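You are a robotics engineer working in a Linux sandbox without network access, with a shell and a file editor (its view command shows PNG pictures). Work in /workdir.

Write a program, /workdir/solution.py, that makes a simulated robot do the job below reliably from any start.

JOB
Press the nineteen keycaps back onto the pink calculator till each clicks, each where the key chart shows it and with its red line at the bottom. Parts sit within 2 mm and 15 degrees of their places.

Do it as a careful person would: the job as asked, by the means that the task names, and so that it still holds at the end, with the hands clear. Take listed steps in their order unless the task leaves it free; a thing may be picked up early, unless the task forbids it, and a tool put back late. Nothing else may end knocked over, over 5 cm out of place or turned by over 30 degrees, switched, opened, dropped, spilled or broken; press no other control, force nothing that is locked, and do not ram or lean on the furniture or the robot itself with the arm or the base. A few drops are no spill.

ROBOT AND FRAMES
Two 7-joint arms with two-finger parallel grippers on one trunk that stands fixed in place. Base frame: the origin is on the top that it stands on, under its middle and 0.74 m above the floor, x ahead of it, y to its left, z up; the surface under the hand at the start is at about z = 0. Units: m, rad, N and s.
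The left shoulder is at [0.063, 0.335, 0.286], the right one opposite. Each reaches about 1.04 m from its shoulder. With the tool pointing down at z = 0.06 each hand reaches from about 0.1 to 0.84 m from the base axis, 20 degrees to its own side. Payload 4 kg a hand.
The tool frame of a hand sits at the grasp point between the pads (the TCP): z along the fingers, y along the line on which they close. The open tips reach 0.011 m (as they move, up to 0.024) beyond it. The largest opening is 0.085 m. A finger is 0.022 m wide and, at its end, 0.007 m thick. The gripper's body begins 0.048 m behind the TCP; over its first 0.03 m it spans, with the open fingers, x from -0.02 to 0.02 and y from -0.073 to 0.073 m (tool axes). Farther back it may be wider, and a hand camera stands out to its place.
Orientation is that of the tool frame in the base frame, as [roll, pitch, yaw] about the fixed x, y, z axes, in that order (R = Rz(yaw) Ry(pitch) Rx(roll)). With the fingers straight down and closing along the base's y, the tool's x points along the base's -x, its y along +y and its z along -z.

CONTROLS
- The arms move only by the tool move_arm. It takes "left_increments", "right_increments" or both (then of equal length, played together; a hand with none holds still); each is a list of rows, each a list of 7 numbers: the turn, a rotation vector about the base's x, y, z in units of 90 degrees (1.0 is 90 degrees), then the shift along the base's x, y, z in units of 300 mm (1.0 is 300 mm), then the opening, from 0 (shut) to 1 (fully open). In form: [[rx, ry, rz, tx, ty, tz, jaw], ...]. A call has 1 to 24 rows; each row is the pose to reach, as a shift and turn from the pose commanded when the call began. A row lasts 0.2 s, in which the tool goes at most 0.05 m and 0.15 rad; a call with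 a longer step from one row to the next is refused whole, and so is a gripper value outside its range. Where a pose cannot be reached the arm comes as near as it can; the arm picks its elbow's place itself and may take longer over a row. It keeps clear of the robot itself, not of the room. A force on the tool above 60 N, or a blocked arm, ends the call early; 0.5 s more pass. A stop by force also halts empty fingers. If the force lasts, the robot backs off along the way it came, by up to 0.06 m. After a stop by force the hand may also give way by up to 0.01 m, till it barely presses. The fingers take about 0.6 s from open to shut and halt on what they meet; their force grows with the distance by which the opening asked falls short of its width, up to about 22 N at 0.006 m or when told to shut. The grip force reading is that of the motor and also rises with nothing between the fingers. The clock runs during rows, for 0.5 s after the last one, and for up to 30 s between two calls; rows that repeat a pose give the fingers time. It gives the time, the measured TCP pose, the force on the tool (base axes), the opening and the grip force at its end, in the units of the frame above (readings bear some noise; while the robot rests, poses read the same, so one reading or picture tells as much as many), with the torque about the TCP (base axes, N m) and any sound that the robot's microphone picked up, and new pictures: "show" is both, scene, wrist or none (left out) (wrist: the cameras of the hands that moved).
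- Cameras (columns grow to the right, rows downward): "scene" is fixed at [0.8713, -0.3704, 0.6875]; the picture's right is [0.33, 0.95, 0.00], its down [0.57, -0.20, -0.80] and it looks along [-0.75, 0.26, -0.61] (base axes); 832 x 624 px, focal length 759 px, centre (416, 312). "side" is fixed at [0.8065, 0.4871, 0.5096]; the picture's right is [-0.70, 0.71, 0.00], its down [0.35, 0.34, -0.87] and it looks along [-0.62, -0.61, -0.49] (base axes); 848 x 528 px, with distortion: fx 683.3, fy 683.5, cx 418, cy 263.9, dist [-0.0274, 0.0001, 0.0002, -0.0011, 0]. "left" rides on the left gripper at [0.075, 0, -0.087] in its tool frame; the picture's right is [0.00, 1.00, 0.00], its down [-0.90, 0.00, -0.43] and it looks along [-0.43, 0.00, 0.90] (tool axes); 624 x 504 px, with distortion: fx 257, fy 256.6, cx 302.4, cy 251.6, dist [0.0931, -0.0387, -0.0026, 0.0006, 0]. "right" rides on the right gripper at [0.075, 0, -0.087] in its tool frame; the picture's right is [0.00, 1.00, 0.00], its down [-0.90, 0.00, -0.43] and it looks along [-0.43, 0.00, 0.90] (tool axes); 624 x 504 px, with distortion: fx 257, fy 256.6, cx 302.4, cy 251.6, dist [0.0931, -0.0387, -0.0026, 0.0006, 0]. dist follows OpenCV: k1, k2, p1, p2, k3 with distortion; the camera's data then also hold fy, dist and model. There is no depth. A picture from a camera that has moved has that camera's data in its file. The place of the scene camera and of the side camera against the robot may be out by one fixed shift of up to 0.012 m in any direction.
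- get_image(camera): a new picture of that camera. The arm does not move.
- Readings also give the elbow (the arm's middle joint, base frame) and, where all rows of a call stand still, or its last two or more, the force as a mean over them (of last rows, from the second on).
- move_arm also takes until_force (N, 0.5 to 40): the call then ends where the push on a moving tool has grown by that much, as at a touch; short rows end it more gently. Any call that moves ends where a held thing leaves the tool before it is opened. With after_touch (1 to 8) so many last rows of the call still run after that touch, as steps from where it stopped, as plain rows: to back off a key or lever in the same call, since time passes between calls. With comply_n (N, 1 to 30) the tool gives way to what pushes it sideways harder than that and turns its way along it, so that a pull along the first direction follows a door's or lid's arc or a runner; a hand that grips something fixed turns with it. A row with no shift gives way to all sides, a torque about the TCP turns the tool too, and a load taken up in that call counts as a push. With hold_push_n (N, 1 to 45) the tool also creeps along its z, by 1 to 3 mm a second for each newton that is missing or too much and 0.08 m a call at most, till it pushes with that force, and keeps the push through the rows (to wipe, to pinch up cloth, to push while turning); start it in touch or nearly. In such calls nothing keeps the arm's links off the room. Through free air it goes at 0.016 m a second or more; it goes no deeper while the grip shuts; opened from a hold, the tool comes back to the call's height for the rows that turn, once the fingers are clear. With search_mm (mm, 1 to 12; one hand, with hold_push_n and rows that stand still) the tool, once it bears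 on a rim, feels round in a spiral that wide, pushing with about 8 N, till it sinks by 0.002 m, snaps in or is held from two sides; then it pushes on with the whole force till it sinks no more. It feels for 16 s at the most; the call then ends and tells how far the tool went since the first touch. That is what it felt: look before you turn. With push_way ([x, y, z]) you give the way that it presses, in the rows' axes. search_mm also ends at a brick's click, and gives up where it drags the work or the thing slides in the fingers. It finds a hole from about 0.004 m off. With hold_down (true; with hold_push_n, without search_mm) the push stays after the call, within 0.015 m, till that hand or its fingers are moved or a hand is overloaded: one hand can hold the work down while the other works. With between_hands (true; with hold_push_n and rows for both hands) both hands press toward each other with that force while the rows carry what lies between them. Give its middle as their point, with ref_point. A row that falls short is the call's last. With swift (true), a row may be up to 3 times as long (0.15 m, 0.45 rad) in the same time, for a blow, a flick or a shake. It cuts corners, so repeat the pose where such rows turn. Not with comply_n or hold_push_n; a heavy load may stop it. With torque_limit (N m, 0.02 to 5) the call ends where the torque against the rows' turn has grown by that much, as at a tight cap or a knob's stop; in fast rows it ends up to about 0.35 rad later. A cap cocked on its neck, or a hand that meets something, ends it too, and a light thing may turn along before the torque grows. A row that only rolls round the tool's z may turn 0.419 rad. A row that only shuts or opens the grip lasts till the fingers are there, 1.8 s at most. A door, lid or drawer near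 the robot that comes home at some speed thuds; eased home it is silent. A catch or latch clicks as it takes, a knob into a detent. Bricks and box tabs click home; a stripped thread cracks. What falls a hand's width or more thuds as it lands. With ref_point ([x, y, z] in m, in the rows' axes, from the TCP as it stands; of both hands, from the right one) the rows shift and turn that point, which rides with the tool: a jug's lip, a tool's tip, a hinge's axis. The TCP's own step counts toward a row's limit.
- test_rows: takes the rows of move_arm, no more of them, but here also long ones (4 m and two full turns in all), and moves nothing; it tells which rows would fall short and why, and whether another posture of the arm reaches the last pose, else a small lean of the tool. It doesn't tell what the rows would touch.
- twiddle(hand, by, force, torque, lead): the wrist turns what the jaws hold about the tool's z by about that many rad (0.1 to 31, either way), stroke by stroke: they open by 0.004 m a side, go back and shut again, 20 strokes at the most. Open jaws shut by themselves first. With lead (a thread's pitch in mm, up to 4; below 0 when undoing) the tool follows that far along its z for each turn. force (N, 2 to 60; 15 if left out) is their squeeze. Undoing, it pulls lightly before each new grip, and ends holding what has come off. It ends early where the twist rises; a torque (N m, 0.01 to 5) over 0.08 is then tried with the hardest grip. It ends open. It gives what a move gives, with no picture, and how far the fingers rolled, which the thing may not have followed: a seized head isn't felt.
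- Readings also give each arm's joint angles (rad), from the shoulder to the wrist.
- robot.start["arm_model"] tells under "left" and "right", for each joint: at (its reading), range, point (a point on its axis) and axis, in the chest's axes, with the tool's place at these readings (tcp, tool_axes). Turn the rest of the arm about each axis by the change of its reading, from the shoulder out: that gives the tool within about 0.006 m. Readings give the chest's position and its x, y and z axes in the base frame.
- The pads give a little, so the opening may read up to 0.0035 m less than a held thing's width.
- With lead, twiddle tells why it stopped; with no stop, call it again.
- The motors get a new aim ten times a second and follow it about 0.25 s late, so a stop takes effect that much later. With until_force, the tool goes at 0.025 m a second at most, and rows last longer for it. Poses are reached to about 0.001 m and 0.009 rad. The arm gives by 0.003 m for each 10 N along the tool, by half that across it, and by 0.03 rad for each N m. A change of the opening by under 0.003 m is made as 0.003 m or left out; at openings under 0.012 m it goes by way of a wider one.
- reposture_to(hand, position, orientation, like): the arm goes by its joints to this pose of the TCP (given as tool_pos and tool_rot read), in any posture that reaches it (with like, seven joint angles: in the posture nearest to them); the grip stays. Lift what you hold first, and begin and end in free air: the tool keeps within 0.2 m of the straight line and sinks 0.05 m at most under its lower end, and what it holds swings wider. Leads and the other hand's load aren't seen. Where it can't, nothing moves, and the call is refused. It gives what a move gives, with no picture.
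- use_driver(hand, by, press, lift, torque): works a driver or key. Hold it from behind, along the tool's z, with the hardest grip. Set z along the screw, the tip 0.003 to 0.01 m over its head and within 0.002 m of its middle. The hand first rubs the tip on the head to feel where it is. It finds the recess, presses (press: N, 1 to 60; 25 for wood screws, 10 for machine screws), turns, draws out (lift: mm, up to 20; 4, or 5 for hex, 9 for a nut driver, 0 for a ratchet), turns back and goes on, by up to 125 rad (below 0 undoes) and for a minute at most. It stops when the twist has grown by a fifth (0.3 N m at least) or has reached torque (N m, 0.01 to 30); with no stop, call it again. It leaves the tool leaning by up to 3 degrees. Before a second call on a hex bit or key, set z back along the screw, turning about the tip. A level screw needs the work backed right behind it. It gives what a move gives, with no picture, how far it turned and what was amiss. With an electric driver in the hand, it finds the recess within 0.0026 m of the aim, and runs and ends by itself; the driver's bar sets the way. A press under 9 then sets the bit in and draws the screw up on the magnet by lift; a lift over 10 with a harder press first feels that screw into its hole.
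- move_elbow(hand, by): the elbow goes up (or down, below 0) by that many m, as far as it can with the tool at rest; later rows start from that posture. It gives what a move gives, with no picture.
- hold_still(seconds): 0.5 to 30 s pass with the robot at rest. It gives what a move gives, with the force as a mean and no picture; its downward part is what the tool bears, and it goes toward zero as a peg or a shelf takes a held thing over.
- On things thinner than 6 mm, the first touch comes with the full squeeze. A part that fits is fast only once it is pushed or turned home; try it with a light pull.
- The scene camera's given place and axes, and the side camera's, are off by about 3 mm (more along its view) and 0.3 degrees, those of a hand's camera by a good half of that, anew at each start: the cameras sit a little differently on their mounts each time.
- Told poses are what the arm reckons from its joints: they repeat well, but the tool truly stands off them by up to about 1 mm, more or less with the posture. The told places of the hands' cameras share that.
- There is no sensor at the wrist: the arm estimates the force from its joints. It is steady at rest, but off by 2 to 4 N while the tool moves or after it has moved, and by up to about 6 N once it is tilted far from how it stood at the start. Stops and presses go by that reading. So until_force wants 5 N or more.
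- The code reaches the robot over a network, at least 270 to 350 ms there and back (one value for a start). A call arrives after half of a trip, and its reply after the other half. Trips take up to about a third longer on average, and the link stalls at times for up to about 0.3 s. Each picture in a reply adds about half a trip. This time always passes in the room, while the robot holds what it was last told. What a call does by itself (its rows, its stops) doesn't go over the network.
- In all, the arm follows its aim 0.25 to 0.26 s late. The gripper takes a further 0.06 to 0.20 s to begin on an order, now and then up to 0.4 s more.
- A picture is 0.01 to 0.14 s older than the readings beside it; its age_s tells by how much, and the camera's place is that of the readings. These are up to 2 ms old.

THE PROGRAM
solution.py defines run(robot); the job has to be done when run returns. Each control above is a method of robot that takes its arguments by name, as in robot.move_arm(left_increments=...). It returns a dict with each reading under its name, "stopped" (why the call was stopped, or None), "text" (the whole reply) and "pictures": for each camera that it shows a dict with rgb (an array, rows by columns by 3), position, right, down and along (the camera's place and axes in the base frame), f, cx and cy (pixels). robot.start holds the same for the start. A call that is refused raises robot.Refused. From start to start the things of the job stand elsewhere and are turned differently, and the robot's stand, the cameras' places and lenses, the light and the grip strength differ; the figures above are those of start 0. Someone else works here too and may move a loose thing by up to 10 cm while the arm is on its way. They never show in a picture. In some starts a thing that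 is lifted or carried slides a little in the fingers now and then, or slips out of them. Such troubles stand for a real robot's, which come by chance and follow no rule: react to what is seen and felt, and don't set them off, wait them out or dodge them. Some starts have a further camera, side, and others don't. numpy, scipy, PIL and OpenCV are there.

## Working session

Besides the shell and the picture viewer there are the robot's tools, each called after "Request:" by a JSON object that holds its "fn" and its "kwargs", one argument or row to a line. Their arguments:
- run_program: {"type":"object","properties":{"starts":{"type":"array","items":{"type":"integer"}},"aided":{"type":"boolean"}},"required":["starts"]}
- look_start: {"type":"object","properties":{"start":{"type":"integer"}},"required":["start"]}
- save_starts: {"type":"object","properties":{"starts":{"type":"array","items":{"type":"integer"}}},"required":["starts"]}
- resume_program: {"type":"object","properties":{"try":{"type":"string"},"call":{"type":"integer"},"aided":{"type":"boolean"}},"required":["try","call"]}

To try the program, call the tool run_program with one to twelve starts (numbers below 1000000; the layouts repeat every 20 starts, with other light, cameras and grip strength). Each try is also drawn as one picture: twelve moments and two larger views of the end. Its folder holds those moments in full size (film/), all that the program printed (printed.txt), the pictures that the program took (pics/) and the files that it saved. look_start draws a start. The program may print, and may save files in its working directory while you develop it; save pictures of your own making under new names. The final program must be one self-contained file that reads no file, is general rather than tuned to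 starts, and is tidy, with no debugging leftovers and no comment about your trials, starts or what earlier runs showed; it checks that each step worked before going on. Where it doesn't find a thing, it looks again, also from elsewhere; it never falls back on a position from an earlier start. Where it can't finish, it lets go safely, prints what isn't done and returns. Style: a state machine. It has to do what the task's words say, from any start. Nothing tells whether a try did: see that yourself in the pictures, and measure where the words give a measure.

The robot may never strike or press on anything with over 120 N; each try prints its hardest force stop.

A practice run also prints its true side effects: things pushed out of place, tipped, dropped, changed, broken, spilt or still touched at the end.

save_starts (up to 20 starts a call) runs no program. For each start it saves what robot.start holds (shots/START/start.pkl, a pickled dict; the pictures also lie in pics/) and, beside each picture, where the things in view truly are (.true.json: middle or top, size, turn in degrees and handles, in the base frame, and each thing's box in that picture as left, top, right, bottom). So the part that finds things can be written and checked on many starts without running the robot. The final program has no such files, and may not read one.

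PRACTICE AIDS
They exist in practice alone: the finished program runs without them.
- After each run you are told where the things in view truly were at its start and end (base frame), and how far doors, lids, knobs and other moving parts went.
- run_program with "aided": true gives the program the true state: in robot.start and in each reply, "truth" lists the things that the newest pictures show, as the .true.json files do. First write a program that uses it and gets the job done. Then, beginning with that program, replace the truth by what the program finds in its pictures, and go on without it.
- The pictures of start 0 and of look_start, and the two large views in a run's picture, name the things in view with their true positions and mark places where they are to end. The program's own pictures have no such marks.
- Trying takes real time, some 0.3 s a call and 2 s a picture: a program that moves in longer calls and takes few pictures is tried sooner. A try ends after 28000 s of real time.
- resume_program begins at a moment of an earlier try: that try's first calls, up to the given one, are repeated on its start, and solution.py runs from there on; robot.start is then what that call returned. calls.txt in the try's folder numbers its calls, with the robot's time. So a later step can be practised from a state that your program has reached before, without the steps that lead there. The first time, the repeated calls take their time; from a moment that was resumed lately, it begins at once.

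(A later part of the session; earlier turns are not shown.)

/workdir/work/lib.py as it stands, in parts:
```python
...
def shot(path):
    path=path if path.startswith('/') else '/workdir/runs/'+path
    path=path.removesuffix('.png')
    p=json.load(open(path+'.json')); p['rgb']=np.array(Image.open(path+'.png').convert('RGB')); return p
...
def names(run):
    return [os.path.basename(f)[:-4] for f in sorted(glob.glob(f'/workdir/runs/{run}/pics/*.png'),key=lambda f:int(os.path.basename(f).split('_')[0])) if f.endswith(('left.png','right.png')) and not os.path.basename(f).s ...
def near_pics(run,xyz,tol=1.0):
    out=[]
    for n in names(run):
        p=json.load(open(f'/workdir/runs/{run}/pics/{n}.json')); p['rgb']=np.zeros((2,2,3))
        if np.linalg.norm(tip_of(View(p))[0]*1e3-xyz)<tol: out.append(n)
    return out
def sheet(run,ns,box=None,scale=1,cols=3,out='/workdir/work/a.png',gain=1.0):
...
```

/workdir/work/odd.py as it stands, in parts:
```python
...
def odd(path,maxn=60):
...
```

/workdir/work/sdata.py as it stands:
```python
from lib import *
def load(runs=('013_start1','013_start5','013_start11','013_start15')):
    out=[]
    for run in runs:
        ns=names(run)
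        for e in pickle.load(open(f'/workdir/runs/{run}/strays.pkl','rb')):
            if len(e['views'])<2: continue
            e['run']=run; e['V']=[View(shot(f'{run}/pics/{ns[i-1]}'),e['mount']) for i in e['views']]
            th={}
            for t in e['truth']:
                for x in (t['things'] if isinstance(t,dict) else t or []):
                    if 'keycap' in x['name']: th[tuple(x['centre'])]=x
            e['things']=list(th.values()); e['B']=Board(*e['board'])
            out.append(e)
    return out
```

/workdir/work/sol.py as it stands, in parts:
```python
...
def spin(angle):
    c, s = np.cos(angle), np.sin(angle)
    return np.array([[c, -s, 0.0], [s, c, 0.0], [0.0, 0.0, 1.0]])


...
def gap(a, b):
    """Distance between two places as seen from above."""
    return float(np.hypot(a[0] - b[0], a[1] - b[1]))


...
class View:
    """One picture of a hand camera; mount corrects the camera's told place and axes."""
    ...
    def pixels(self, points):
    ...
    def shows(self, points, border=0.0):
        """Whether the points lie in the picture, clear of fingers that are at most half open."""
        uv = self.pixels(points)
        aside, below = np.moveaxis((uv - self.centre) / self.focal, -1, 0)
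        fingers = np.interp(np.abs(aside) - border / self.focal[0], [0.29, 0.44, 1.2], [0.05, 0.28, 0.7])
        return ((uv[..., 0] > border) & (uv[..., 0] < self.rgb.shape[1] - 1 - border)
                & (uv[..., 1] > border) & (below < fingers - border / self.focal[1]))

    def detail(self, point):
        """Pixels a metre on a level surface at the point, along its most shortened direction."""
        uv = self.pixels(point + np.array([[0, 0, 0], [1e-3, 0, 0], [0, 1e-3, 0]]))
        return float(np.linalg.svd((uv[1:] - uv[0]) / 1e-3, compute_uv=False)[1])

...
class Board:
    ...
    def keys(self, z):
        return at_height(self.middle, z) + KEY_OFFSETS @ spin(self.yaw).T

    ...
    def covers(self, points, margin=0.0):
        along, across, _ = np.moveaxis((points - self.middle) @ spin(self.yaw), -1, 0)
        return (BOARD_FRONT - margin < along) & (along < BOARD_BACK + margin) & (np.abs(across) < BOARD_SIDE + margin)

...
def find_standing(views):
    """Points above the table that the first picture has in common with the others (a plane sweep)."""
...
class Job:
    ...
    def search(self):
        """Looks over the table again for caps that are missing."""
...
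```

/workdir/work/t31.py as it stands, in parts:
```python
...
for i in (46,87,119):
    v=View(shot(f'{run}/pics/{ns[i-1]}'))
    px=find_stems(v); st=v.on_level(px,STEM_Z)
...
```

View /workdir/work/a.png

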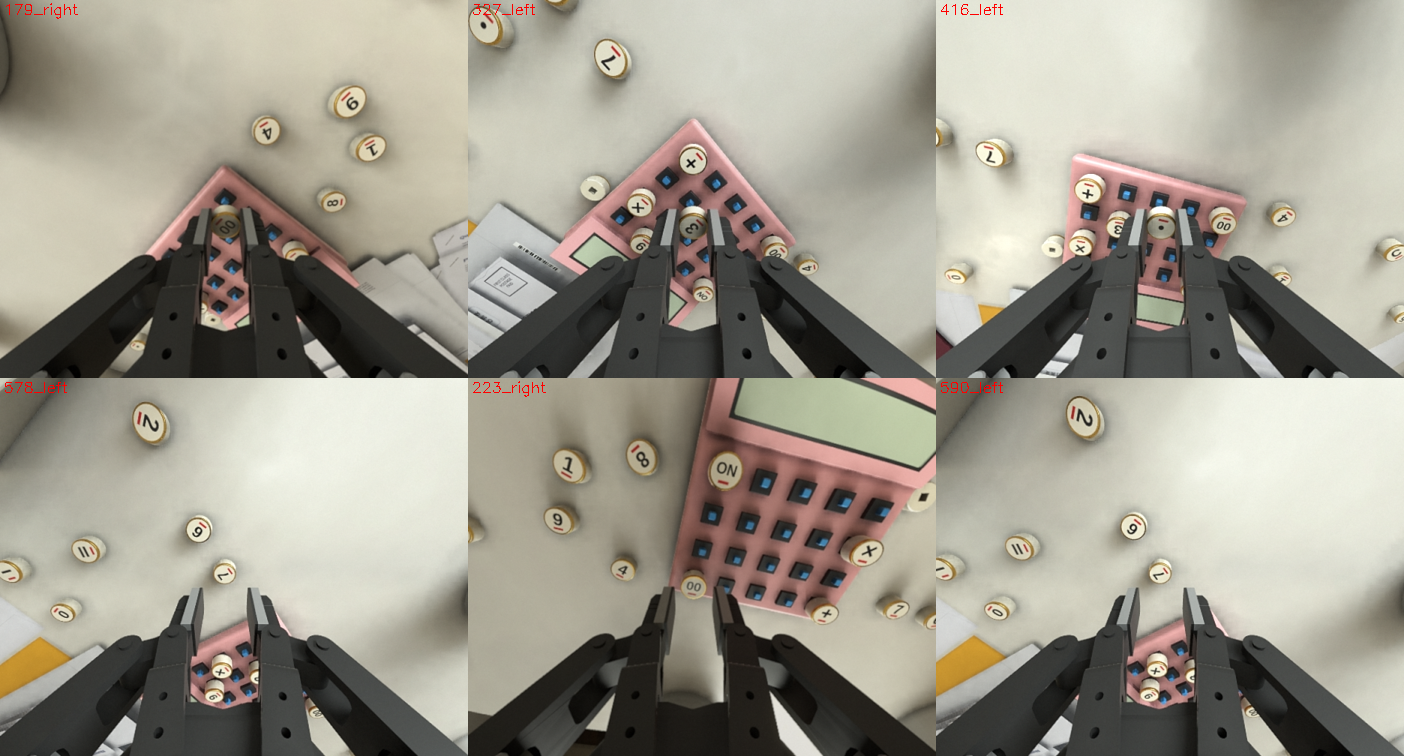

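```bash
cd /workdir/work && cat > t32.py <<'E'
from lib import *
def draw(P,title,S=800):
    im=np.full((int(0.56*S),int(1.6*S),3),255,'u1')
    for x in np.arange(0,0.6,0.1): cv2.line(im,(0,int((0.56-x)*S)),(im.shape[1],int((0.56-x)*S)),(220,220,220))
    for y in np.arange(-0.8,0.81,0.1): cv2.line(im,(int((0.8-y)*S),0),(int((0.8-y)*S),im.shape[0]),(220,220,220) if abs(y)>.01 else (120,120,120))
    P=P[np.argsort(P[:,2])]
    C=cv2.applyColorMap(((P[:,2]-0.02)/0.14*255).clip(0,255).astype('u1')[:,None],cv2.COLORMAP_JET)[:,0]
    for p,c in zip(P,C): cv2.circle(im,(int((0.8-p[1])*S),int((0.56-p[0])*S)),2,c.tolist(),-1)
    cv2.putText(im,title,(5,15),0,0.5,(0,0,0)); return im
if __name__=='__main__':
    ims=[]
    for run in sys.argv[1:]:
        ns=names(run); P=[]
        for k in range(3):
            V=[View(shot(f'{run}/pics/{n}')) for n in ns[3*k:3*k+3]]
            P.append(find_standing(V))
        ims.append(draw(np.vstack(P),run))
    cv2.imwrite('a.png',np.vstack(ims))
E
python3 t32.py 014_start6 014_start11
```

```text
(no output)
```

View /workdir/work/a.png

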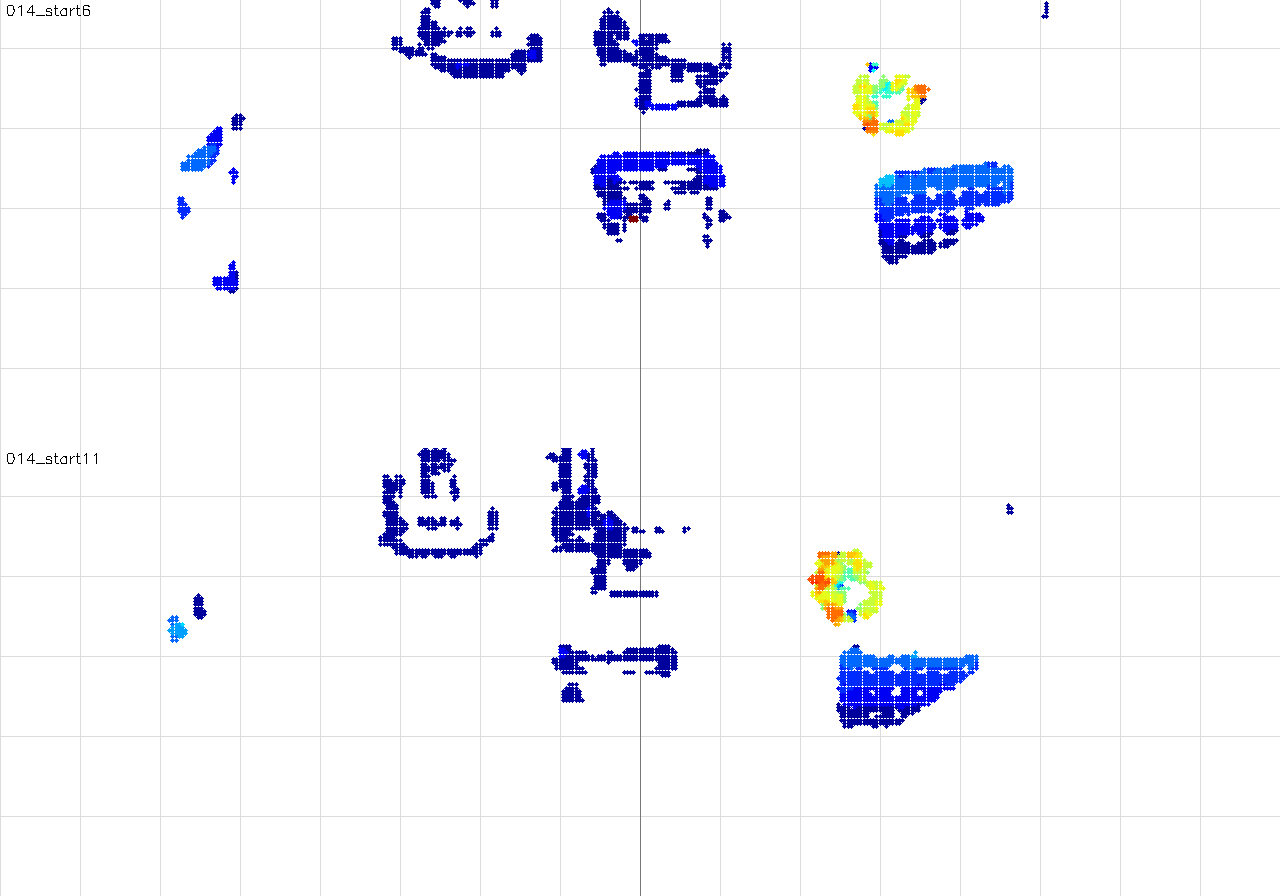

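```bash
cd /workdir && cat > work/odd2.py <<'E'
import sys,re,subprocess
# drop-related story of a run
out=subprocess.run(['python3','/workdir/work/odd.py',sys.argv[1],'5000'],capture_output=True,text=True).stdout.split('\n')
t0,t1=(float(sys.argv[2]),float(sys.argv[3])) if len(sys.argv)>3 else (0,1e9)
for l in out:
    w=l.split()
    if len(w)<3 or w[0]=='==': print(l); continue
    if not t0<=float(w[0])<=t1: continue
    if re.search('examine>choose|choose>examine|LETGO>|dropped>exam|choose>rescue|strays \d \[\]|search|line_up>find|find_keyboard>carry',l): continue
    l=re.sub(r'\.0\b','',l); l=re.sub(r'tw\S+ ','',l); l=l.replace('key None R','R').replace('stopped in row','stop').replace(', ',',')
    print(l[:135])
E
python3 work/odd2.py 014_start5 750 2000; python3 work/odd2.py 014_start11 0 1500
```

```text
== 014_start5 156
 758.7 l carry>LETGO | #134 [270.3 -35. 49.9] ln-0.30 op30.4 key 10 S 6 11
 770.4 l strays 3 [([305,-96,21],[-0.45,0.79,-0.4],0.74),([272,-26,10],[-0.2,-0.98,-0.02],0.47)] | #137 [323.2 -21. 74.9] op30.4 key 10
 783.1 l strays 3 [([214,-150,25],[0.24,0.58,0.78],1.04),([304,-94,24],[-0.45,0.79,-0.41],0.75)] | #140 [ 197.8 -147.2 75.2] op30.4 key
 799.5 l carry>LETGO | #142 [ 223.8 -252.4 50. ] op30.4 key 12 S 6 11
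 814.1 l strays 3 [([215,-149,24],[0.2,0.54,0.82],1.01),([307,-93,24],[0.28,0.66,-0.69],0.73)] | #145 [ 277.3 -238.5 74.3] op30.4 key 1
 827.2 l strays 3 [([213,-150,21],[0.27,0.56,0.78],1),([304,-94,24],[-0.19,-0.19,0.96],0.73),([273,-27,11],[-0.24,-0.97,-0.03],0.5
 840.3 l carry>set_down | #149 [ 223.5 -252.2 47.5] op20 key 12 S 6 11
 885.7 l pick>set_down | #156 [ 327.8 -391.8 47.5] ln0.25 op20 key 14 R 5 12
 907 l carry>set_down | #159 [ 295.1 -297.4 46.6] op20 key 14 S 5 12
 925.5 l carry>set_down | #162 [ 295.3 -297.4 47.5] op20 key 14 S 5 12
 955.6 l miss 0.9 | #167 [ 235.3 -187.3 30.9] op19.6 key 14 S 5 12
1004.1 l carry>LETGO | #174 [261.9 -75.4 50.1] ln0.60 op30.4 key 6 S 3 14
1016.4 l strays 3 [([304,-95,23],[-0.46,0.81,-0.37],0.74),([279,-24,10],[-0.36,-0.93,-0.03],0.59)] | #177 [ 214.4 -103.9 74.7] op30.4 k
1029.2 l strays 3 [([214,-150,23],[0.24,0.58,0.78],1.03),([302,-94,27],[-0.15,-0.46,0.88],0.7),([279,-24,11],[-0.32,-0.94,-0.07],0.5
1053.7 r carry>LETGO | #182 [ 330. -276.2 50.1] op30 key 16 S 3 14
1068.3 r strays 3 [([331,-276,10],[-0.99,0.11,-0.03],0.88)] | #185 [ 282.7 -249.4 75. ] op30 key 16 S 3 14
1090.7 l rescue>set_down | #186 [ 330.6 -275.8 65.3] op20 R 3 14
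1127.3 l miss 1.1 | #191 [ 212.1 -105.9 31.2] op19.6 key 16 S 3 14
1151 l pick>set_down | #194 [ 336.3 -358.1 47.4] ln-0.25 op19.6 key 18 R 2 15
1176 l pick>set_down | #197 [ 305.5 -247.9 47.1] op20 key 18 R 2 15
1197.9 l pick>set_down | #200 [ 301.5 -247.2 47.2] op20 key 18 R 2 15
1219.9 l pick>set_down | #203 [ 301.1 -247.9 47.5] op19.6 key 18 R 2 15
1242.8 l pick>set_down | #206 [ 301.2 -248.3 48.1] op20 key 18 R 2 15
1264.8 l pick>set_down | #209 [ 301.3 -247.4 47.7] op19.6 key 18 R 2 15
1286.1 l pick>set_down | #212 [ 301.1 -246.6 47.6] op20 key 18 R 2 15
1308.3 l pick>set_down | #215 [ 301.1 -246.5 47.5] op20 key 18 R 2 15
1331.2 l pick>set_down | #218 [ 292.3 -255.6 46.5] ln-0.25 op19.6 key 18 R 2 15
1354.6 l pick>set_down | #221 [ 297.8 -257.6 47.1] ln-0.25 op20 key 18 R 2 15
1376.6 l pick>set_down | #224 [ 301.4 -247.3 47.5] op20 key 18 R 2 15
1399.3 l pick>set_down | #227 [ 299.7 -249.8 47.3] op20 key 18 R 2 15
1430.4 l strays 3 [([214,-150,27],[0.15,0.62,0.77],1.02),([307,-93,22],[-0.33,0.89,-0.31],0.65)] | #233 [ 160.8 -136. 74.6] op29.6 3 15
1443.6 l strays 3 [([303,-94,25],[0.01,-0.08,1],0.75),([280,-24,11],[-0.4,-0.91,-0.06],0.58)] | #236 [357.6 -94.5 74. ] op29.6 2 15
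1456.9 l strays 3 [([303,-96,24],[-0.41,0.8,-0.44],0.81),([213,-150,27],[0.43,0.68,0.59],0.8),([279,-23,10],[-0.39,-0.92,-0.02],0.59
1468.8 l rescue>set_down | #240 [304. -99.1 65.5] op19.6 R 2 15

== 014_start11 434
 91 l pick>choose | #19 [289.4 -82.3 47.8] op30 key 4 D 17 2
 101.6 l strays 3 [([319,-31,9],[-0.05,-0.2,0.98],0.48)] | #22 [317.1 -34.7 75.1] op30 key 4 D 18 2
 114 l strays 3 [([320,-28,10],[0.1,-0.51,0.85],0.62),([318,36,13],[-0.91,-0.19,0.37],0.48)] | #25 [292.2 -78.4 74.5] op30 key 4 D 18 
 127.1 l strays 3 [([319,-24,7],[0.04,0.13,0.99],0.53),([318,40,12],[-0.91,-0.05,0.41],0.49),([317,86,10],[0.99,-0.03,0.1],0.48),([
 140.6 l strays 3 [([317,94,10],[1,-0.02,0.07],0.49),([318,67,12],[0.99,0.04,0.11],0.48),([318,18,7],[0.03,-0.05,1],0.47)] | #31
 157.7 l rescue>choose | #32 [339.5 12.6 65.6] ln-0.25 op30 R 18 2
 172 l strays 3 [([320,-23,13],[0.06,-0.1,0.99],0.54),([316,79,11],[-0.99,-0.06,0.1],0.52),([318,31,11],[-0.93,-0.12,0.34],0.48)] 
 187.3 l rescue>choose | #36 [337.6 31.3 66.5] ln0.25 op30 R 18 2
 197.9 l strays 3 [([320,-25,7],[0.01,-0.07,1],0.49),([317,40,10],[-1,0,-0.05],0.48)] | #39 [262.9 31.1 75.2] op30 R 18 2
 212.3 l rescue>choose | #40 [336.9 93.4 66.3] ln-0.25 op30 R 18 2
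 226.3 l strays 3 [([318,29,12],[-0.92,-0.03,0.38],0.48)] | #43 [332.4 147.2 75.3] op30 R 18 2
 241.4 l rescue>choose | #44 [336.3 40.6 65.9] ln0.25 op30 R 18 2
 252.2 l strays 3 [([318,40,11],[0.99,0.06,0.15],0.47),([316,68,10],[-1,-0.01,0.02],0.47)] | #47 [263. 40.7 75.1] op30 R 18 2
 270.3 l carry>LETGO | #49 [245.9 41.7 49.9] op30.4 key 2 D 17 2
 284.9 l strays 3 [([211,56,26],[-0.49,0.01,0.87],1.25)] | #52 [192.9 27.6 74.9] op30.4 key 2 D 17 2
 296.4 l rescue>set_down | #53 [201.1 56.2 65.7] ln0.25 op20 R 17 2
 405.2 l carry>LETGO | #69 [193.8 -48. 49.8] ln0.59 op30.4 key 1 D 14 5
 420.7 l strays 3 [([177,-88,10],[-0.68,-0.74,-0.03],0.64)] | #72 [146. -20.1 74.7] op30.4 key 1 D 14 5
 449 l rescue>set_down | #76 [166.9 -97.8 65.8] ln-0.26 op19.6 R 14 5
 477.4 l carry>LETGO | #80 [197. 18.9 49.9] ln-0.30 op30.4 key 12 D 14 5
 492.5 l strays 3 [([202,19,26],[0.22,-0.38,0.9],1.4)] | #83 [143.4 4.5 74.7] op30.4 key 12 D 14 5
 505.6 l rescue>set_down | #84 [202. 18.2 65.8] op19.6 R 14 5
 609.1 l carry>LETGO | #100 [257. -87.9 49.6] op30.4 key 4 D 11 8
 623.9 l strays 3 [([283,-72,7],[0.12,0.1,-0.99],0.71)] | #103 [204. -73.2 74.7] op30.4 key 4 D 11 8
 654.6 l rescue>set_down | #107 [260.2 -95. 65.7] ln-0.50 op19.6 R 11 8
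 680.1 l strays 3 [([307,-143,10],[-0.86,-0.51,0.01],0.74),([319,-33,11],[0.03,-0.53,0.85],0.46)] | #112 [ 258.6 -170.6 74.6] op30.4 ke
 698.2 l rescue>set_down | #113 [ 307.3 -142.6 65.8] op19.6 R 11 8
 777.2 r carry>set_down | #124 [180. 201.7 49.1] op19.6 key 3 D 10 9
 796.1 r carry>set_down | #127 [181.5 198.3 48.1] op19.6 key 3 D 10 9
 814.9 r carry>set_down | #130 [181.3 199.1 48.1] op19.6 key 3 D 10 9
 887 r carry>LETGO | #142 [220.6 134.7 50.3] op30.4 key 13 D 8 11
1017.5 r pick>choose | #161 [ 298.3 -186.4 48.7] op30 key 14 S 5 14
1045.4 r pick>choose | #165 [ 308.6 -186.3 49. ] op30 key 14 S 5 14
1064.2 r strays 3 [([320,-30,9],[-0.01,-0.2,0.98],0.58)] | #168 [ 363.6 -116.3 75.8] op30 key 14 S 6 14
1081.9 r carry>LETGO | #170 [ 279.8 -152.3 50.2] ln-0.30 op30 key 14 S 5 14
1094 r strays 3 [([295,-159,11],[-0.85,0.53,-0.03],0.68),([320,-33,11],[-0.24,-0.66,0.71],0.56)] | #173 [ 241.2 -113. 76. ] op30 key 1
1106.7 r rescue>set_down | #174 [ 269.7 -143.7 66.3] ln0.70 op20 R 5 14
1158.3 r pick>set_down | #181 [227.6 356.3 48.8] ln0.25 op20 key 7 R 4 15
1235 r carry>LETGO | #193 [178.7 21. 50.5] ln0.30 op30.4 key 16 S 2 17
1247.3 r strays 3 [([178,18,23],[0.61,-0.79,-0.06],0.93)] | #196 [139.7 60.3 75.3] op30.4 key 16 S 2 17
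1274.5 l carry>LETGO | #198 [ 187.4 -114.9 50. ] ln0.30 op30.4 key 8 S 1 17
1290.1 l strays 3 [([177,22,23],[0.6,-0.8,-0.06],0.63)] | #201 [226.4 -76.6 75.2] op30.4 key 8 S 2 17
1304.9 l carry>set_down | #202 [ 206. -128.4 48.3] op20 key 8 S 1 17
1351.3 l pick>set_down | #209 [ 215.3 -152.9 48.4] op19.6 key 18 R 0 18
1374.2 l pick>set_down | #212 [207.5 -86.5 47.9] op19.6 key 18 R 0 18
1397 l pick>set_down | #215 [207.6 -85.8 48.1] op20 key 18 R 0 18
1420.2 l pick>set_down | #218 [207.8 -73.6 47. ] ln0.25 op20 key 18 R 0 18
1442.8 l pick>set_down | #221 [205.3 -74.5 47.3] ln0.25 op19.6 key 18 R 0 18
1465.8 l pick>set_down | #224 [208. -84.9 48.2] op20 key 18 R 0 18
1488.8 l pick>set_down | #227 [207.6 -85. 47.8] op19.6 key 18 R 0 18
/workdir/work/odd2.py:9: SyntaxWarning: invalid escape sequence '\d'
  if re.search('examine>choose|choose>examine|LETGO>|dropped>exam|choose>rescue|strays \d \[\]|search|line_up>find|find_keyboard>carry',l): continue
/workdir/work/odd2.py:9: SyntaxWarning: invalid escape sequence '\d'
  if re.search('examine>choose|choose>examine|LETGO>|dropped>exam|choose>rescue|strays \d \[\]|search|line_up>find|find_keyboard>carry',l): continue
```

```bash
cd /workdir/work
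cat > t33.py <<'E'
from sdata import *
D=load(); seen=set()
print(D[0]['things'][0])
for e in D:
    B=e['B']
    for t in e['things']:
        c=np.array(t['centre']); 
        if B.covers(c,0.01) and min(gap(c,k) for k in B.keys(0))>0.0015 and (e['run'],tuple(c.round(2))) not in seen:
            seen.add((e['run'],tuple(c.round(2))))
            l=(c-B.middle)@spin(B.yaw); rc=np.array([1.5-l[0]/0.027,2-l[1]/0.027])
            near=[k for k in e['mounted'] if gap(B.keys(0)[k],c)<0.03]
            print(e['run'][4:],rc.round(2),'z',c[2],t.get('size'),{k:v for k,v in t.items() if k not in('name','centre','size','box')},near)
E
python3 t33.py | cut -c1-220
```

```text
{'name': 'keycap', 'centre': [0.257, 0.055, 0.027], 'size': [0.02, 0.02, 0.011], 'yaw': -66.0, 'tilt': 40, 'foot_top_z': [0.013, 0.04]}
start1 [-0.33  0.96] z 0.027 [0.02, 0.02, 0.011] {'yaw': -66.0, 'tilt': 40, 'foot_top_z': [0.013, 0.04]} [0]
start1 [-0.05  3.97] z 0.026 [0.02, 0.02, 0.011] {'yaw': -91.0, 'tilt': 0, 'foot_top_z': [0.02, 0.031]} [4, 9]
start1 [0.95 3.97] z 0.026 [0.02, 0.02, 0.011] {'yaw': -91.0, 'tilt': 0, 'foot_top_z': [0.02, 0.031]} [4, 9, 14]
start1 [2.33 2.9 ] z 0.026 [0.02, 0.02, 0.011] {'yaw': -8.0, 'tilt': 146, 'foot_top_z': [0.016, 0.037]} [12]
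start1 [0.38 3.22] z 0.026 [0.02, 0.02, 0.011] {'yaw': -48.0, 'tilt': 151, 'foot_top_z': [0.015, 0.036]} [4, 9]
start5 [2.18 1.38] z 0.026 [0.02, 0.02, 0.011] {'yaw': -123.0, 'tilt': 31, 'foot_top_z': [0.015, 0.036]} []
start5 [ 0.97 -0.06] z 0.026 [0.02, 0.02, 0.011] {'yaw': -7.0, 'tilt': 0, 'foot_top_z': [0.02, 0.031]} [0, 5, 10]
start5 [1.   1.94] z 0.026 [0.02, 0.02, 0.011] {'yaw': -89.0, 'tilt': 0, 'foot_top_z': [0.02, 0.031]} [2, 7]
start5 [0.99 3.94] z 0.026 [0.02, 0.02, 0.011] {'yaw': -88.0, 'tilt': 0, 'foot_top_z': [0.02, 0.031]} [4, 9]
start5 [2.41 1.37] z 0.024 [0.02, 0.02, 0.011] {'yaw': -128.0, 'tilt': 17, 'foot_top_z': [0.016, 0.033]} []
start5 [1.45 1.49] z 0.026 [0.02, 0.02, 0.011] {'yaw': -136.0, 'tilt': 90, 'foot_top_z': [0.014, 0.038]} [7]
start11 [-0.35  2.23] z 0.026 [0.02, 0.02, 0.011] {'yaw': -60.0, 'tilt': 37, 'foot_top_z': [0.015, 0.038]} []
start11 [0.38 1.82] z 0.026 [0.02, 0.02, 0.011] {'yaw': 11.0, 'tilt': 147, 'foot_top_z': [0.014, 0.038]} [1]
start11 [-0.59  0.5 ] z 0.025 [0.02, 0.02, 0.011] {'yaw': -43.0, 'tilt': 22, 'foot_top_z': [0.015, 0.036]} [0, 1]
start11 [0.01 0.93] z 0.026 [0.02, 0.02, 0.011] {'yaw': -89.0, 'tilt': 0, 'foot_top_z': [0.02, 0.031]} [0, 1]
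start11 [-0.02  3.93] z 0.026 [0.02, 0.02, 0.011] {'yaw': -90.0, 'tilt': 0, 'foot_top_z': [0.02, 0.031]} [4, 9]
start11 [ 1.99 -0.06] z 0.026 [0.02, 0.02, 0.011] {'yaw': -90.0, 'tilt': 0, 'foot_top_z': [0.02, 0.031]} [10, 11, 15]
start11 [2.01 0.94] z 0.026 [0.02, 0.02, 0.011] {'yaw': -94.0, 'tilt': 0, 'foot_top_z': [0.02, 0.031]} [10, 11, 12]
start11 [1.99 1.94] z 0.026 [0.02, 0.02, 0.011] {'yaw': -89.0, 'tilt': 0, 'foot_top_z': [0.02, 0.031]} [11, 12, 17]
start11 [1.91 1.87] z 0.041 [0.02, 0.02, 0.011] {'yaw': 31.0, 'tilt': 90, 'foot_top_z': [0.028, 0.054]} [11, 12, 17]
start15 [0.39 2.32] z 0.025 [0.02, 0.02, 0.011] {'yaw': 150.0, 'tilt': 26, 'foot_top_z': [0.015, 0.036]} []
start15 [ 1.97 -0.31] z 0.027 [0.02, 0.02, 0.011] {'yaw': -101.0, 'tilt': 41, 'foot_top_z': [0.015, 0.038]} [5, 15]
start15 [1.52 0.51] z 0.026 [0.02, 0.02, 0.011] {'yaw': -27.0, 'tilt': 90, 'foot_top_z': [0.015, 0.037]} [5, 11]
start15 [1.86 1.22] z 0.037 [0.02, 0.02, 0.011] {'yaw': -81.0, 'tilt': 0, 'foot_top_z': [0.031, 0.042]} [11]
start15 [2.65 3.29] z 0.028 [0.02, 0.02, 0.011] {'yaw': -139.0, 'tilt': 127, 'foot_top_z': [0.013, 0.042]} [13, 14, 19]
```

```bash
cd /workdir && python3 -W ignore work/odd2.py 014_start15 0 1500 | cut -c1-130; python3 -W ignore work/odd2.py 014_start11 1500 4000 | grep -v "pick>set_down" | cut -c1-120 | head -30
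```

```text
== 014_start15 222
 89.1 r carry>LETGO | #20 [ 295.9 -182.1 50.1] op30.3 key 17 D 17 2
 114.7 r carry>LETGO | #25 [234.8 -12.3 49.8] ln-0.30 op30.3 key 15 D 17 2
 126 r strays 3 [([253,6,24],[-0.58,0.02,-0.81],0.88)] | #28 [249.1 -65.7 75. ] op30.3 key 15 D 17 2
 136.8 r rescue>set_down | #29 [258.5 5.1 66.8] op19.5 R 17 2
 158.4 r strays 3 [([285,-143,10],[-0.86,0.51,0.03],0.81)] | #34 [ 234.7 -114.1 74.7] op29.7 R 17 2
 173.8 r rescue>set_down | #35 [ 284.7 -143. 66.1] op19.5 R 17 2
 274.8 r carry>LETGO | #51 [278.1 80.8 49.9] ln0.30 op30.3 key 2 D 14 5
 382.3 r carry>LETGO | #71 [254.8 75.1 50. ] ln0.60 op30.3 key 3 D 11 8
 424.6 r carry>LETGO | #79 [250. 5.2 50.1] ln-0.30 op30.3 key 19 D 11 8
 436 r strays 3 [([225,1,25],[-0.3,0.15,-0.94],0.86)] | #82 [303.2 -8.7 74.7] op30.3 key 19 D 11 8
 451 r carry>LETGO | #84 [264.1 51.5 50.2] ln0.60 op30.3 key 5 D 10 8
 462.9 r strays 3 [([225,1,25],[0.21,0.36,0.91],0.72)] | #87 [217. 79.1 74.7] op30.3 key 5 D 10 8
 474.9 r strays 3 [([225,2,24],[-0.27,0.19,-0.94],0.94)] | #90 [305.7 -44.5 75.3] op30.3 key 5 D 10 8
 490.6 r carry>LETGO | #92 [ 342.1 -214.2 49.7] ln0.31 op30 key 14 S 9 8
 525.6 r miss 1 | #98 [242.3 -68.9 31.8] op20.1 key 14 S 9 8
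 548.9 r miss 0.9 | #102 [245.5 37.8 31. ] op19.5 key 10 S 8 9
 567.6 r carry>set_down | #104 [259.4 85.2 48.2] op20.1 key 3 S 7 10
 588.9 r carry>set_down | #108 [275.4 99.9 48. ] op19.5 key 3 D 7 10
 607.2 r carry>set_down | #111 [276.2 101.4 48.1] op19.5 key 3 D 7 10
 674 l carry>LETGO | #122 [291.2 11. 49.9] op30.3 key 1 D 6 11
 689.1 l strays 3 [([291,14,28],[-0.58,0.2,0.79],1.15),([225,2,25],[-0.41,0.08,-0.91],0.85),([166,89,10],[0.45,0.89,0.08],0.74)] |
 701.6 l strays 3 [([291,14,24],[-0.57,0.22,0.79],1.17),([225,2,24],[-0.35,0.27,-0.9],0.96),([166,88,11],[0.48,0.86,0.18],0.52)] |
 716.4 l strays 3 [([165,88,10],[0.3,0.95,0],0.84),([227,1,23],[-0.34,0.36,-0.87],0.83)] | #131 [151.9 34.9 75.2] op30.3 key 1 D 6
 728.1 l rescue>set_down | #132 [164.5 88.1 65.8] op20.4 R 6 11
 0 - test row 15: the arm would meet the robot's body; short by 0.01 m and 0 rad; another posture of the arm reaches t |
 728.1 l barred left [0.202 0.181 0.066] 4.5 0.9 | #132 [164.5 88.1 65.8] op20.4 R 6 11
 779.2 l pick>set_down | #139 [262.7 355.1 48.3] ln-0.25 op20.1 key 7 R 5 12
 829.6 l pick>set_down | #146 [ 349.6 -291.3 46.8] ln-0.25 op20.1 key 12 R 4 13
 850 l carry>set_down | #149 [ 277.8 -139.6 47.3] op19.5 key 12 S 4 13
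 869 l carry>set_down | #152 [ 276.9 -140. 47.5] op19.5 key 12 S 4 13
 915.8 l carry>LETGO | #160 [ 211.5 -154.1 49.8] ln-0.30 op30.3 key 8 S 3 14
 927.7 l strays 3 [([225,3,26],[-0.29,0.57,-0.77],0.67)] | #163 [ 163.9 -127.7 74.7] op30.3 key 8 S 4 14
 969.7 l miss 1.2 | #170 [215.4 -45. 30.8] op19.5 key 18 S 2 15
 991.4 l pick>set_down | #173 [ 347.1 -165.1 47.2] op20.1 key 16 R 1 16
1014.4 l pick>set_down | #176 [ 324.6 -128. 48. ] op20.1 key 16 R 1 16
1036.2 l pick>set_down | #179 [ 323.5 -127.4 47.4] op20.1 key 16 R 1 16
1058 l pick>set_down | #182 [ 323.2 -128.9 48.2] op19.5 key 16 R 1 16
1078.7 l pick>set_down | #185 [ 323.4 -128.3 48.5] op20.1 key 16 R 1 16
1107.3 l pick>set_down | #189 [ 324.6 -128.7 47.8] op19.5 key 16 R 1 16
1129.1 l pick>set_down | #192 [ 326. -139. 46.8] ln-0.25 op20.1 key 16 R 1 16
1149.7 l pick>set_down | #195 [ 323.2 -129.1 48.1] op20.1 key 16 R 1 16
1171.9 l pick>set_down | #198 [229.9 90.8 47.6] op19.5 key 6 R 1 16
1193.4 l pick>set_down | #201 [227.5 89.1 47. ] op19.5 key 6 R 1 16
1215.3 l pick>set_down | #204 [227.7 90. 47.7] op19.5 key 6 R 1 16
1236.7 l pick>set_down | #207 [228.1 90.2 47.6] op19.5 key 6 R 1 16
1263.4 l pick>set_down | #210 [228. 90.1 48.1] op19.5 key 6 R 1 16
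1284.8 l pick>set_down | #213 [227.9 90.7 48.3] op20.1 key 6 R 1 16
1309.9 l pick>set_down | #216 [228. 91.1 48.1] op20.1 key 6 R 1 16
1332.5 l pick>set_down | #219 [233.6 100. 47.5] ln0.25 op20.1 key 6 R 1 16
1355.4 l pick>set_down | #222 [ 324.1 -127.8 47.4] op19.5 key 16 R 1 16
1378.2 l pick>set_down | #225 [ 324. -127.3 48.4] op19.5 key 16 R 1 16
1400 l pick>set_down | #228 [ 323.4 -137.9 47.3] ln-0.25 op20.1 key 16 R 1 16
1422.1 l pick>set_down | #231 [ 324.8 -127.9 48.2] op19.5 key 16 R 1 16
1445.4 l pick>set_down | #234 [233.1 100.1 47.8] ln0.25 op20.1 key 6 R 1 16
1467.8 l pick>set_down | #237 [227.6 90.9 48.2] op19.5 key 6 R 1 16
1495.5 l pick>set_down | #241 [226.5 90.1 48.3] op19.5 key 6 R 1 16

== 014_start11 434
1643.7 l strays 3 [([177,19,24],[0.6,-0.8,-0.06],0.9)] | #251 [202.9 64.3 74.3] op29.6 1 18
1668.8 l strays 3 [([533,-125,10],[-0.06,1,-0.02],0.76)] | #255 [ 470.9 -127.1 74.2] op29.6 1 18
1684.7 l rescue>choose | #256 [ 532.9 -111. 64.9] ln-0.25 op30 R 1 18
1695.7 l strays 3 [([532,-124,11],[-0.09,0.99,-0.12],0.7),([610,-117,10],[-0.09,0.99,-0.08],0.62),([689,-74,11],[-0.73,0
1712.4 l strays 3 [([553,-117,10],[-0.04,1,-0.02],0.49),([610,-115,11],[-0.06,0.99,-0.11],0.48)] | #262 [645.3 -34.9 74.
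1723.7 l strays 2 [([696,-84,10],[-0.99,-0.13,-0.04],0.69)] | #264 [606.6 -40.9 74.6] op30 R 1 18
1759.7 l rescue>choose | #268 [609.9 -99.8 65.7] ln-0.25 op30 R 1 18
1771.6 l strays 3 [([691,-78,11],[-0.85,-0.19,-0.49],0.58),([689,-92,11],[-0.93,-0,-0.37],0.55),([554,-118,10],[-0.02,1,
1786.1 l rescue>choose | #272 [683.1 -87.3 65.2] ln-0.25 op30 R 1 18
1797.8 l strays 3 [([691,-70,10],[-1,-0.03,-0.03],0.46)] | #275 [608.5 -96.4 74.2] op30 R 1 18
1813.2 l rescue>choose | #276 [608.6 -83.7 64.8] ln-0.50 op30 R 1 18
1824.6 l strays 3 [([690,-97,12],[-0.9,0.03,-0.44],0.56)] | #279 [598.3 -25.9 74.2] op30 R 1 18
1837.4 l rescue>choose | #280 [677.7 -69.8 65.6] ln-0.25 op30 R 1 18
1859.6 l rescue>choose | #283 [ 528.3 -111.2 64.4] ln-0.25 op30 R 1 18
1870.4 l strays 3 [([415,-260,10],[0.76,0.65,0.07],0.5)] | #286 [531.8 -69.8 74.2] op30 R 1 18
1927.4 l strays 3 [([316,58,10],[-1,-0.05,0],0.49)] | #296 [363. 104.8 74.2] op30 1 18
1940.7 l strays 3 [([317,43,11],[0.99,0.01,0.15],0.48)] | #299 [268.3 24. 74.1] op30 1 18
1954.9 l strays 3 [([320,-26,9],[-0.27,-0.31,0.91],0.53),([318,28,11],[0.97,-0.08,0.24],0.47),([319,3,8],[-0.02,0.31,0.9
1968.4 l rescue>choose | #303 [347. 43.1 65.9] ln0.50 op30 R 1 18
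1994.5 l rescue>choose | #307 [355.9 -16.7 65.4] ln-0.50 op30 R 1 18
2009.4 l strays 3 [([178,18,26],[0.59,-0.81,-0.04],0.63),([320,-28,10],[-0.42,-0.19,0.89],0.56),([318,29,6],[0.06,-0,1],
2026.1 l rescue>choose | #311 [351.3 -28. 66.6] ln-0.50 op30 R 1 18
2040.7 l strays 3 [([176,19,23],[0.53,-0.85,-0.02],0.64),([320,-28,10],[-0.4,-0.39,0.83],0.56),([319,7,10],[0.02,0.25,0.
2067.6 l strays 3 [([392,576,6],[0.03,0.03,1],0.45)] | #319 [374.1 595. 78.1] op30 1 18
2151.3 r strays 3 [([52,-491,10],[-0.58,-0.81,-0.03],0.51)] | #333 [ 199.4 -493.4 125.2] op30.4 1 18
2239.2 l strays 3 [([318,723,10],[0.44,-0.9,0.02],0.47)] | #348 [219.3 667.5 74.4] op30 1 18
2297.1 l strays 3 [([435,437,6],[0.02,0.02,1],0.49),([416,386,7],[-0.01,-0.05,1],0.48),([368,401,10],[0.63,0.78,0.03],0.
2309.2 l strays 3 [([364,445,6],[-0,-0.01,1],0.48)] | #364 [432.8 345.3 74.8] op30 1 18
2321.7 l strays 3 [([434,443,6],[0.04,0.04,1],0.5)] | #367 [345. 447.2 74.6] op30 1 18
```

```bash
cd /workdir/work && nproc && free -g | head -2 && cat > mkdata.py <<'E'
# collects examine events of a run: picture indices, found strays, with board/mount re-estimated offline
from lib import *
import re
def events(run):
    out=[];mount={'l':np.zeros(6),'r':np.zeros(6)};last=0
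    for l in open(f'/workdir/runs/{run}/debug.txt'):
        w=l.split()
        if w[2]=='mount' and '[' in l.split('|')[0]: mount[w[1]]=np.array(l.split('[')[1].split(']')[0].split(),float)/1e3
        if w[2]=='strays':
            n=int(w[3]); i=int(re.search(r'#(\d+)',l).group(1))
            out.append(dict(run=run,t=float(w[0]),views=list(range(i-n+1,i+1)),mount=mount[w[1]].copy(),found=eval(l.split('strays')[1].split('|')[0].strip()[2:])))
    return out
if __name__=='__main__':
    ims=[]
    for run in ('014_start5','014_start6','014_start11','014_start15'):
        ns=names(run); seen=[]
        for e in events(run):
            for m,n,s in e['found']:
                m=np.array(m)/1e3
                if any(gap(m,q)<0.025 for q in seen): continue
                seen.append(m); best=None
                for i in e['views']:
                    v=View(shot(f'{run}/pics/{ns[i-1]}'),e['mount'])
                    if v.shows(m,5) and (best is None or v.detail(m)>best.detail(m)): best=v
                if best is None: continue
                u,w=best.pixels(m); r=best.detail(m)*0.03
                im=cv2.warpAffine(best.rgb[...,::-1].astype('u1'),np.array([[50/r,0,50-50*u/r],[0,50/r,50-50*w/r]]),(100,100),flags=cv2.INTER_CUBIC)
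                cv2.putText(im,f'{s:.2f} {run[9:]}',(1,10),0,0.38,(0,0,255)); ims.append((s,im))
    ims=[i for _,i in sorted(ims,key=lambda x:-x[0])]; print(len(ims))
    while len(ims)%14: ims.append(ims[0]*0)
    cv2.imwrite('a.png',np.vstack([np.hstack(ims[i:i+14]) for i in range(0,len(ims),14)]))
E
python3 mkdata.py
```

```text
2
               total        used        free      shared  buff/cache   available
Mem:               3           0           3           0           0           3
87
```

View /workdir/work/a.png

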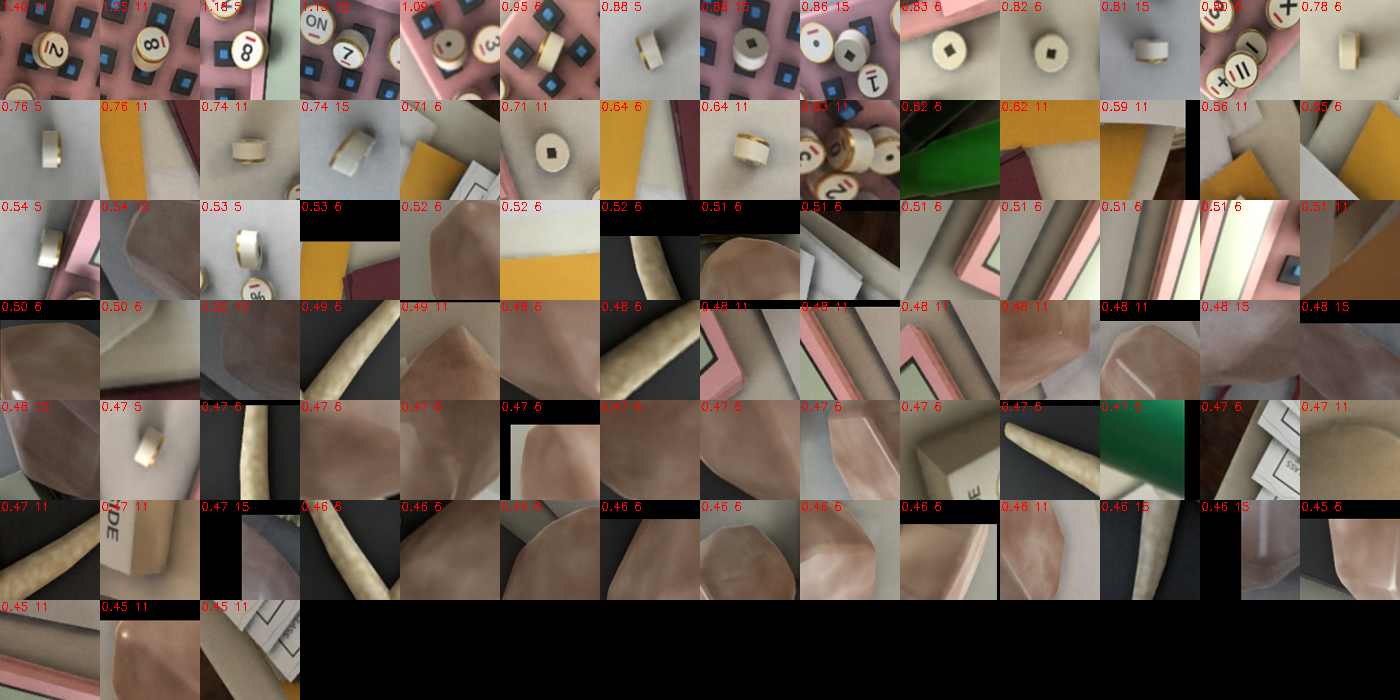

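```bash
cd /workdir && awk '$1>80 && $1<92 || $1>1008 && $1<1018' runs/014_start11/debug.txt | cut -c1-170; awk '$2>84 && $2<92' runs/014_start11/calls.txt; cd work; python3 - <<'E'
from lib import *
import json
sheet('014_start11',[19,161,165],cols=3,scale=0.75)
sheet('014_start6',[64,67,23],cols=3,scale=0.75,out='b.png')
cv2.imwrite('a.png',np.vstack([cv2.imread('a.png'),cv2.imread('b.png')]))
s=set()
for f in glob.glob('/workdir/shots/*/pics/*.true.json'):
    d=json.load(open(f)); 
    for t in (d['things'] if isinstance(d,dict) else d):
        if t['name'] not in s: s.add(t['name']); print(t)
E
```

```text
  82.6 l pick | #19 [288.9 -83.   48. ] tw5.26 q7 -1.62 ln-0.00 op30.0 key 4 D 18 2   
  91.0 l choose | #19 [289.4 -82.3  47.8] tw5.26 q7 -1.62 ln-0.00 op30.0 key 4 D 17 2   
  91.0 l examine | #19 [289.4 -82.3  47.8] tw5.26 q7 -1.62 ln-0.00 op30.0 key 4 D 17 2   
1009.1 r pick | #161 [ 299.1 -186.8   48.7] tw1.01 q7 -2.75 ln-0.00 op30.0 key 14 S 6 14   
1017.5 r choose | #161 [ 298.3 -186.4   48.7] tw1.01 q7 -2.69 ln-0.00 op30.0 key 14 S 5 14   
1017.5 r examine | #161 [ 298.3 -186.4   48.7] tw1.01 q7 -2.69 ln-0.00 op30.0 key 14 S 5 14   
51 84.1 s move_arm
52 86.8 s move_arm
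53 88.3 s move_arm
54 89.9 s move_arm
55 91.0 s move_arm
56 91.4 s test_rows
{'name': 'desk calculator', 'centre': [0.23, 0.03, 0.018], 'size': [0.148, 0.16, 0.036], 'yaw': -90.0, 'tilt': 0, 'foot_top_z': [0.0, 0.036], 'box': [374, 326, 526, 387]}
{'name': 'keycap', 'centre': [0.175, -0.079, 0.006], 'size': [0.02, 0.02, 0.011], 'yaw': -100.0, 'tilt': 0, 'foot_top_z': [0.0, 0.011], 'box': [413, 328, 426, 338]}
```

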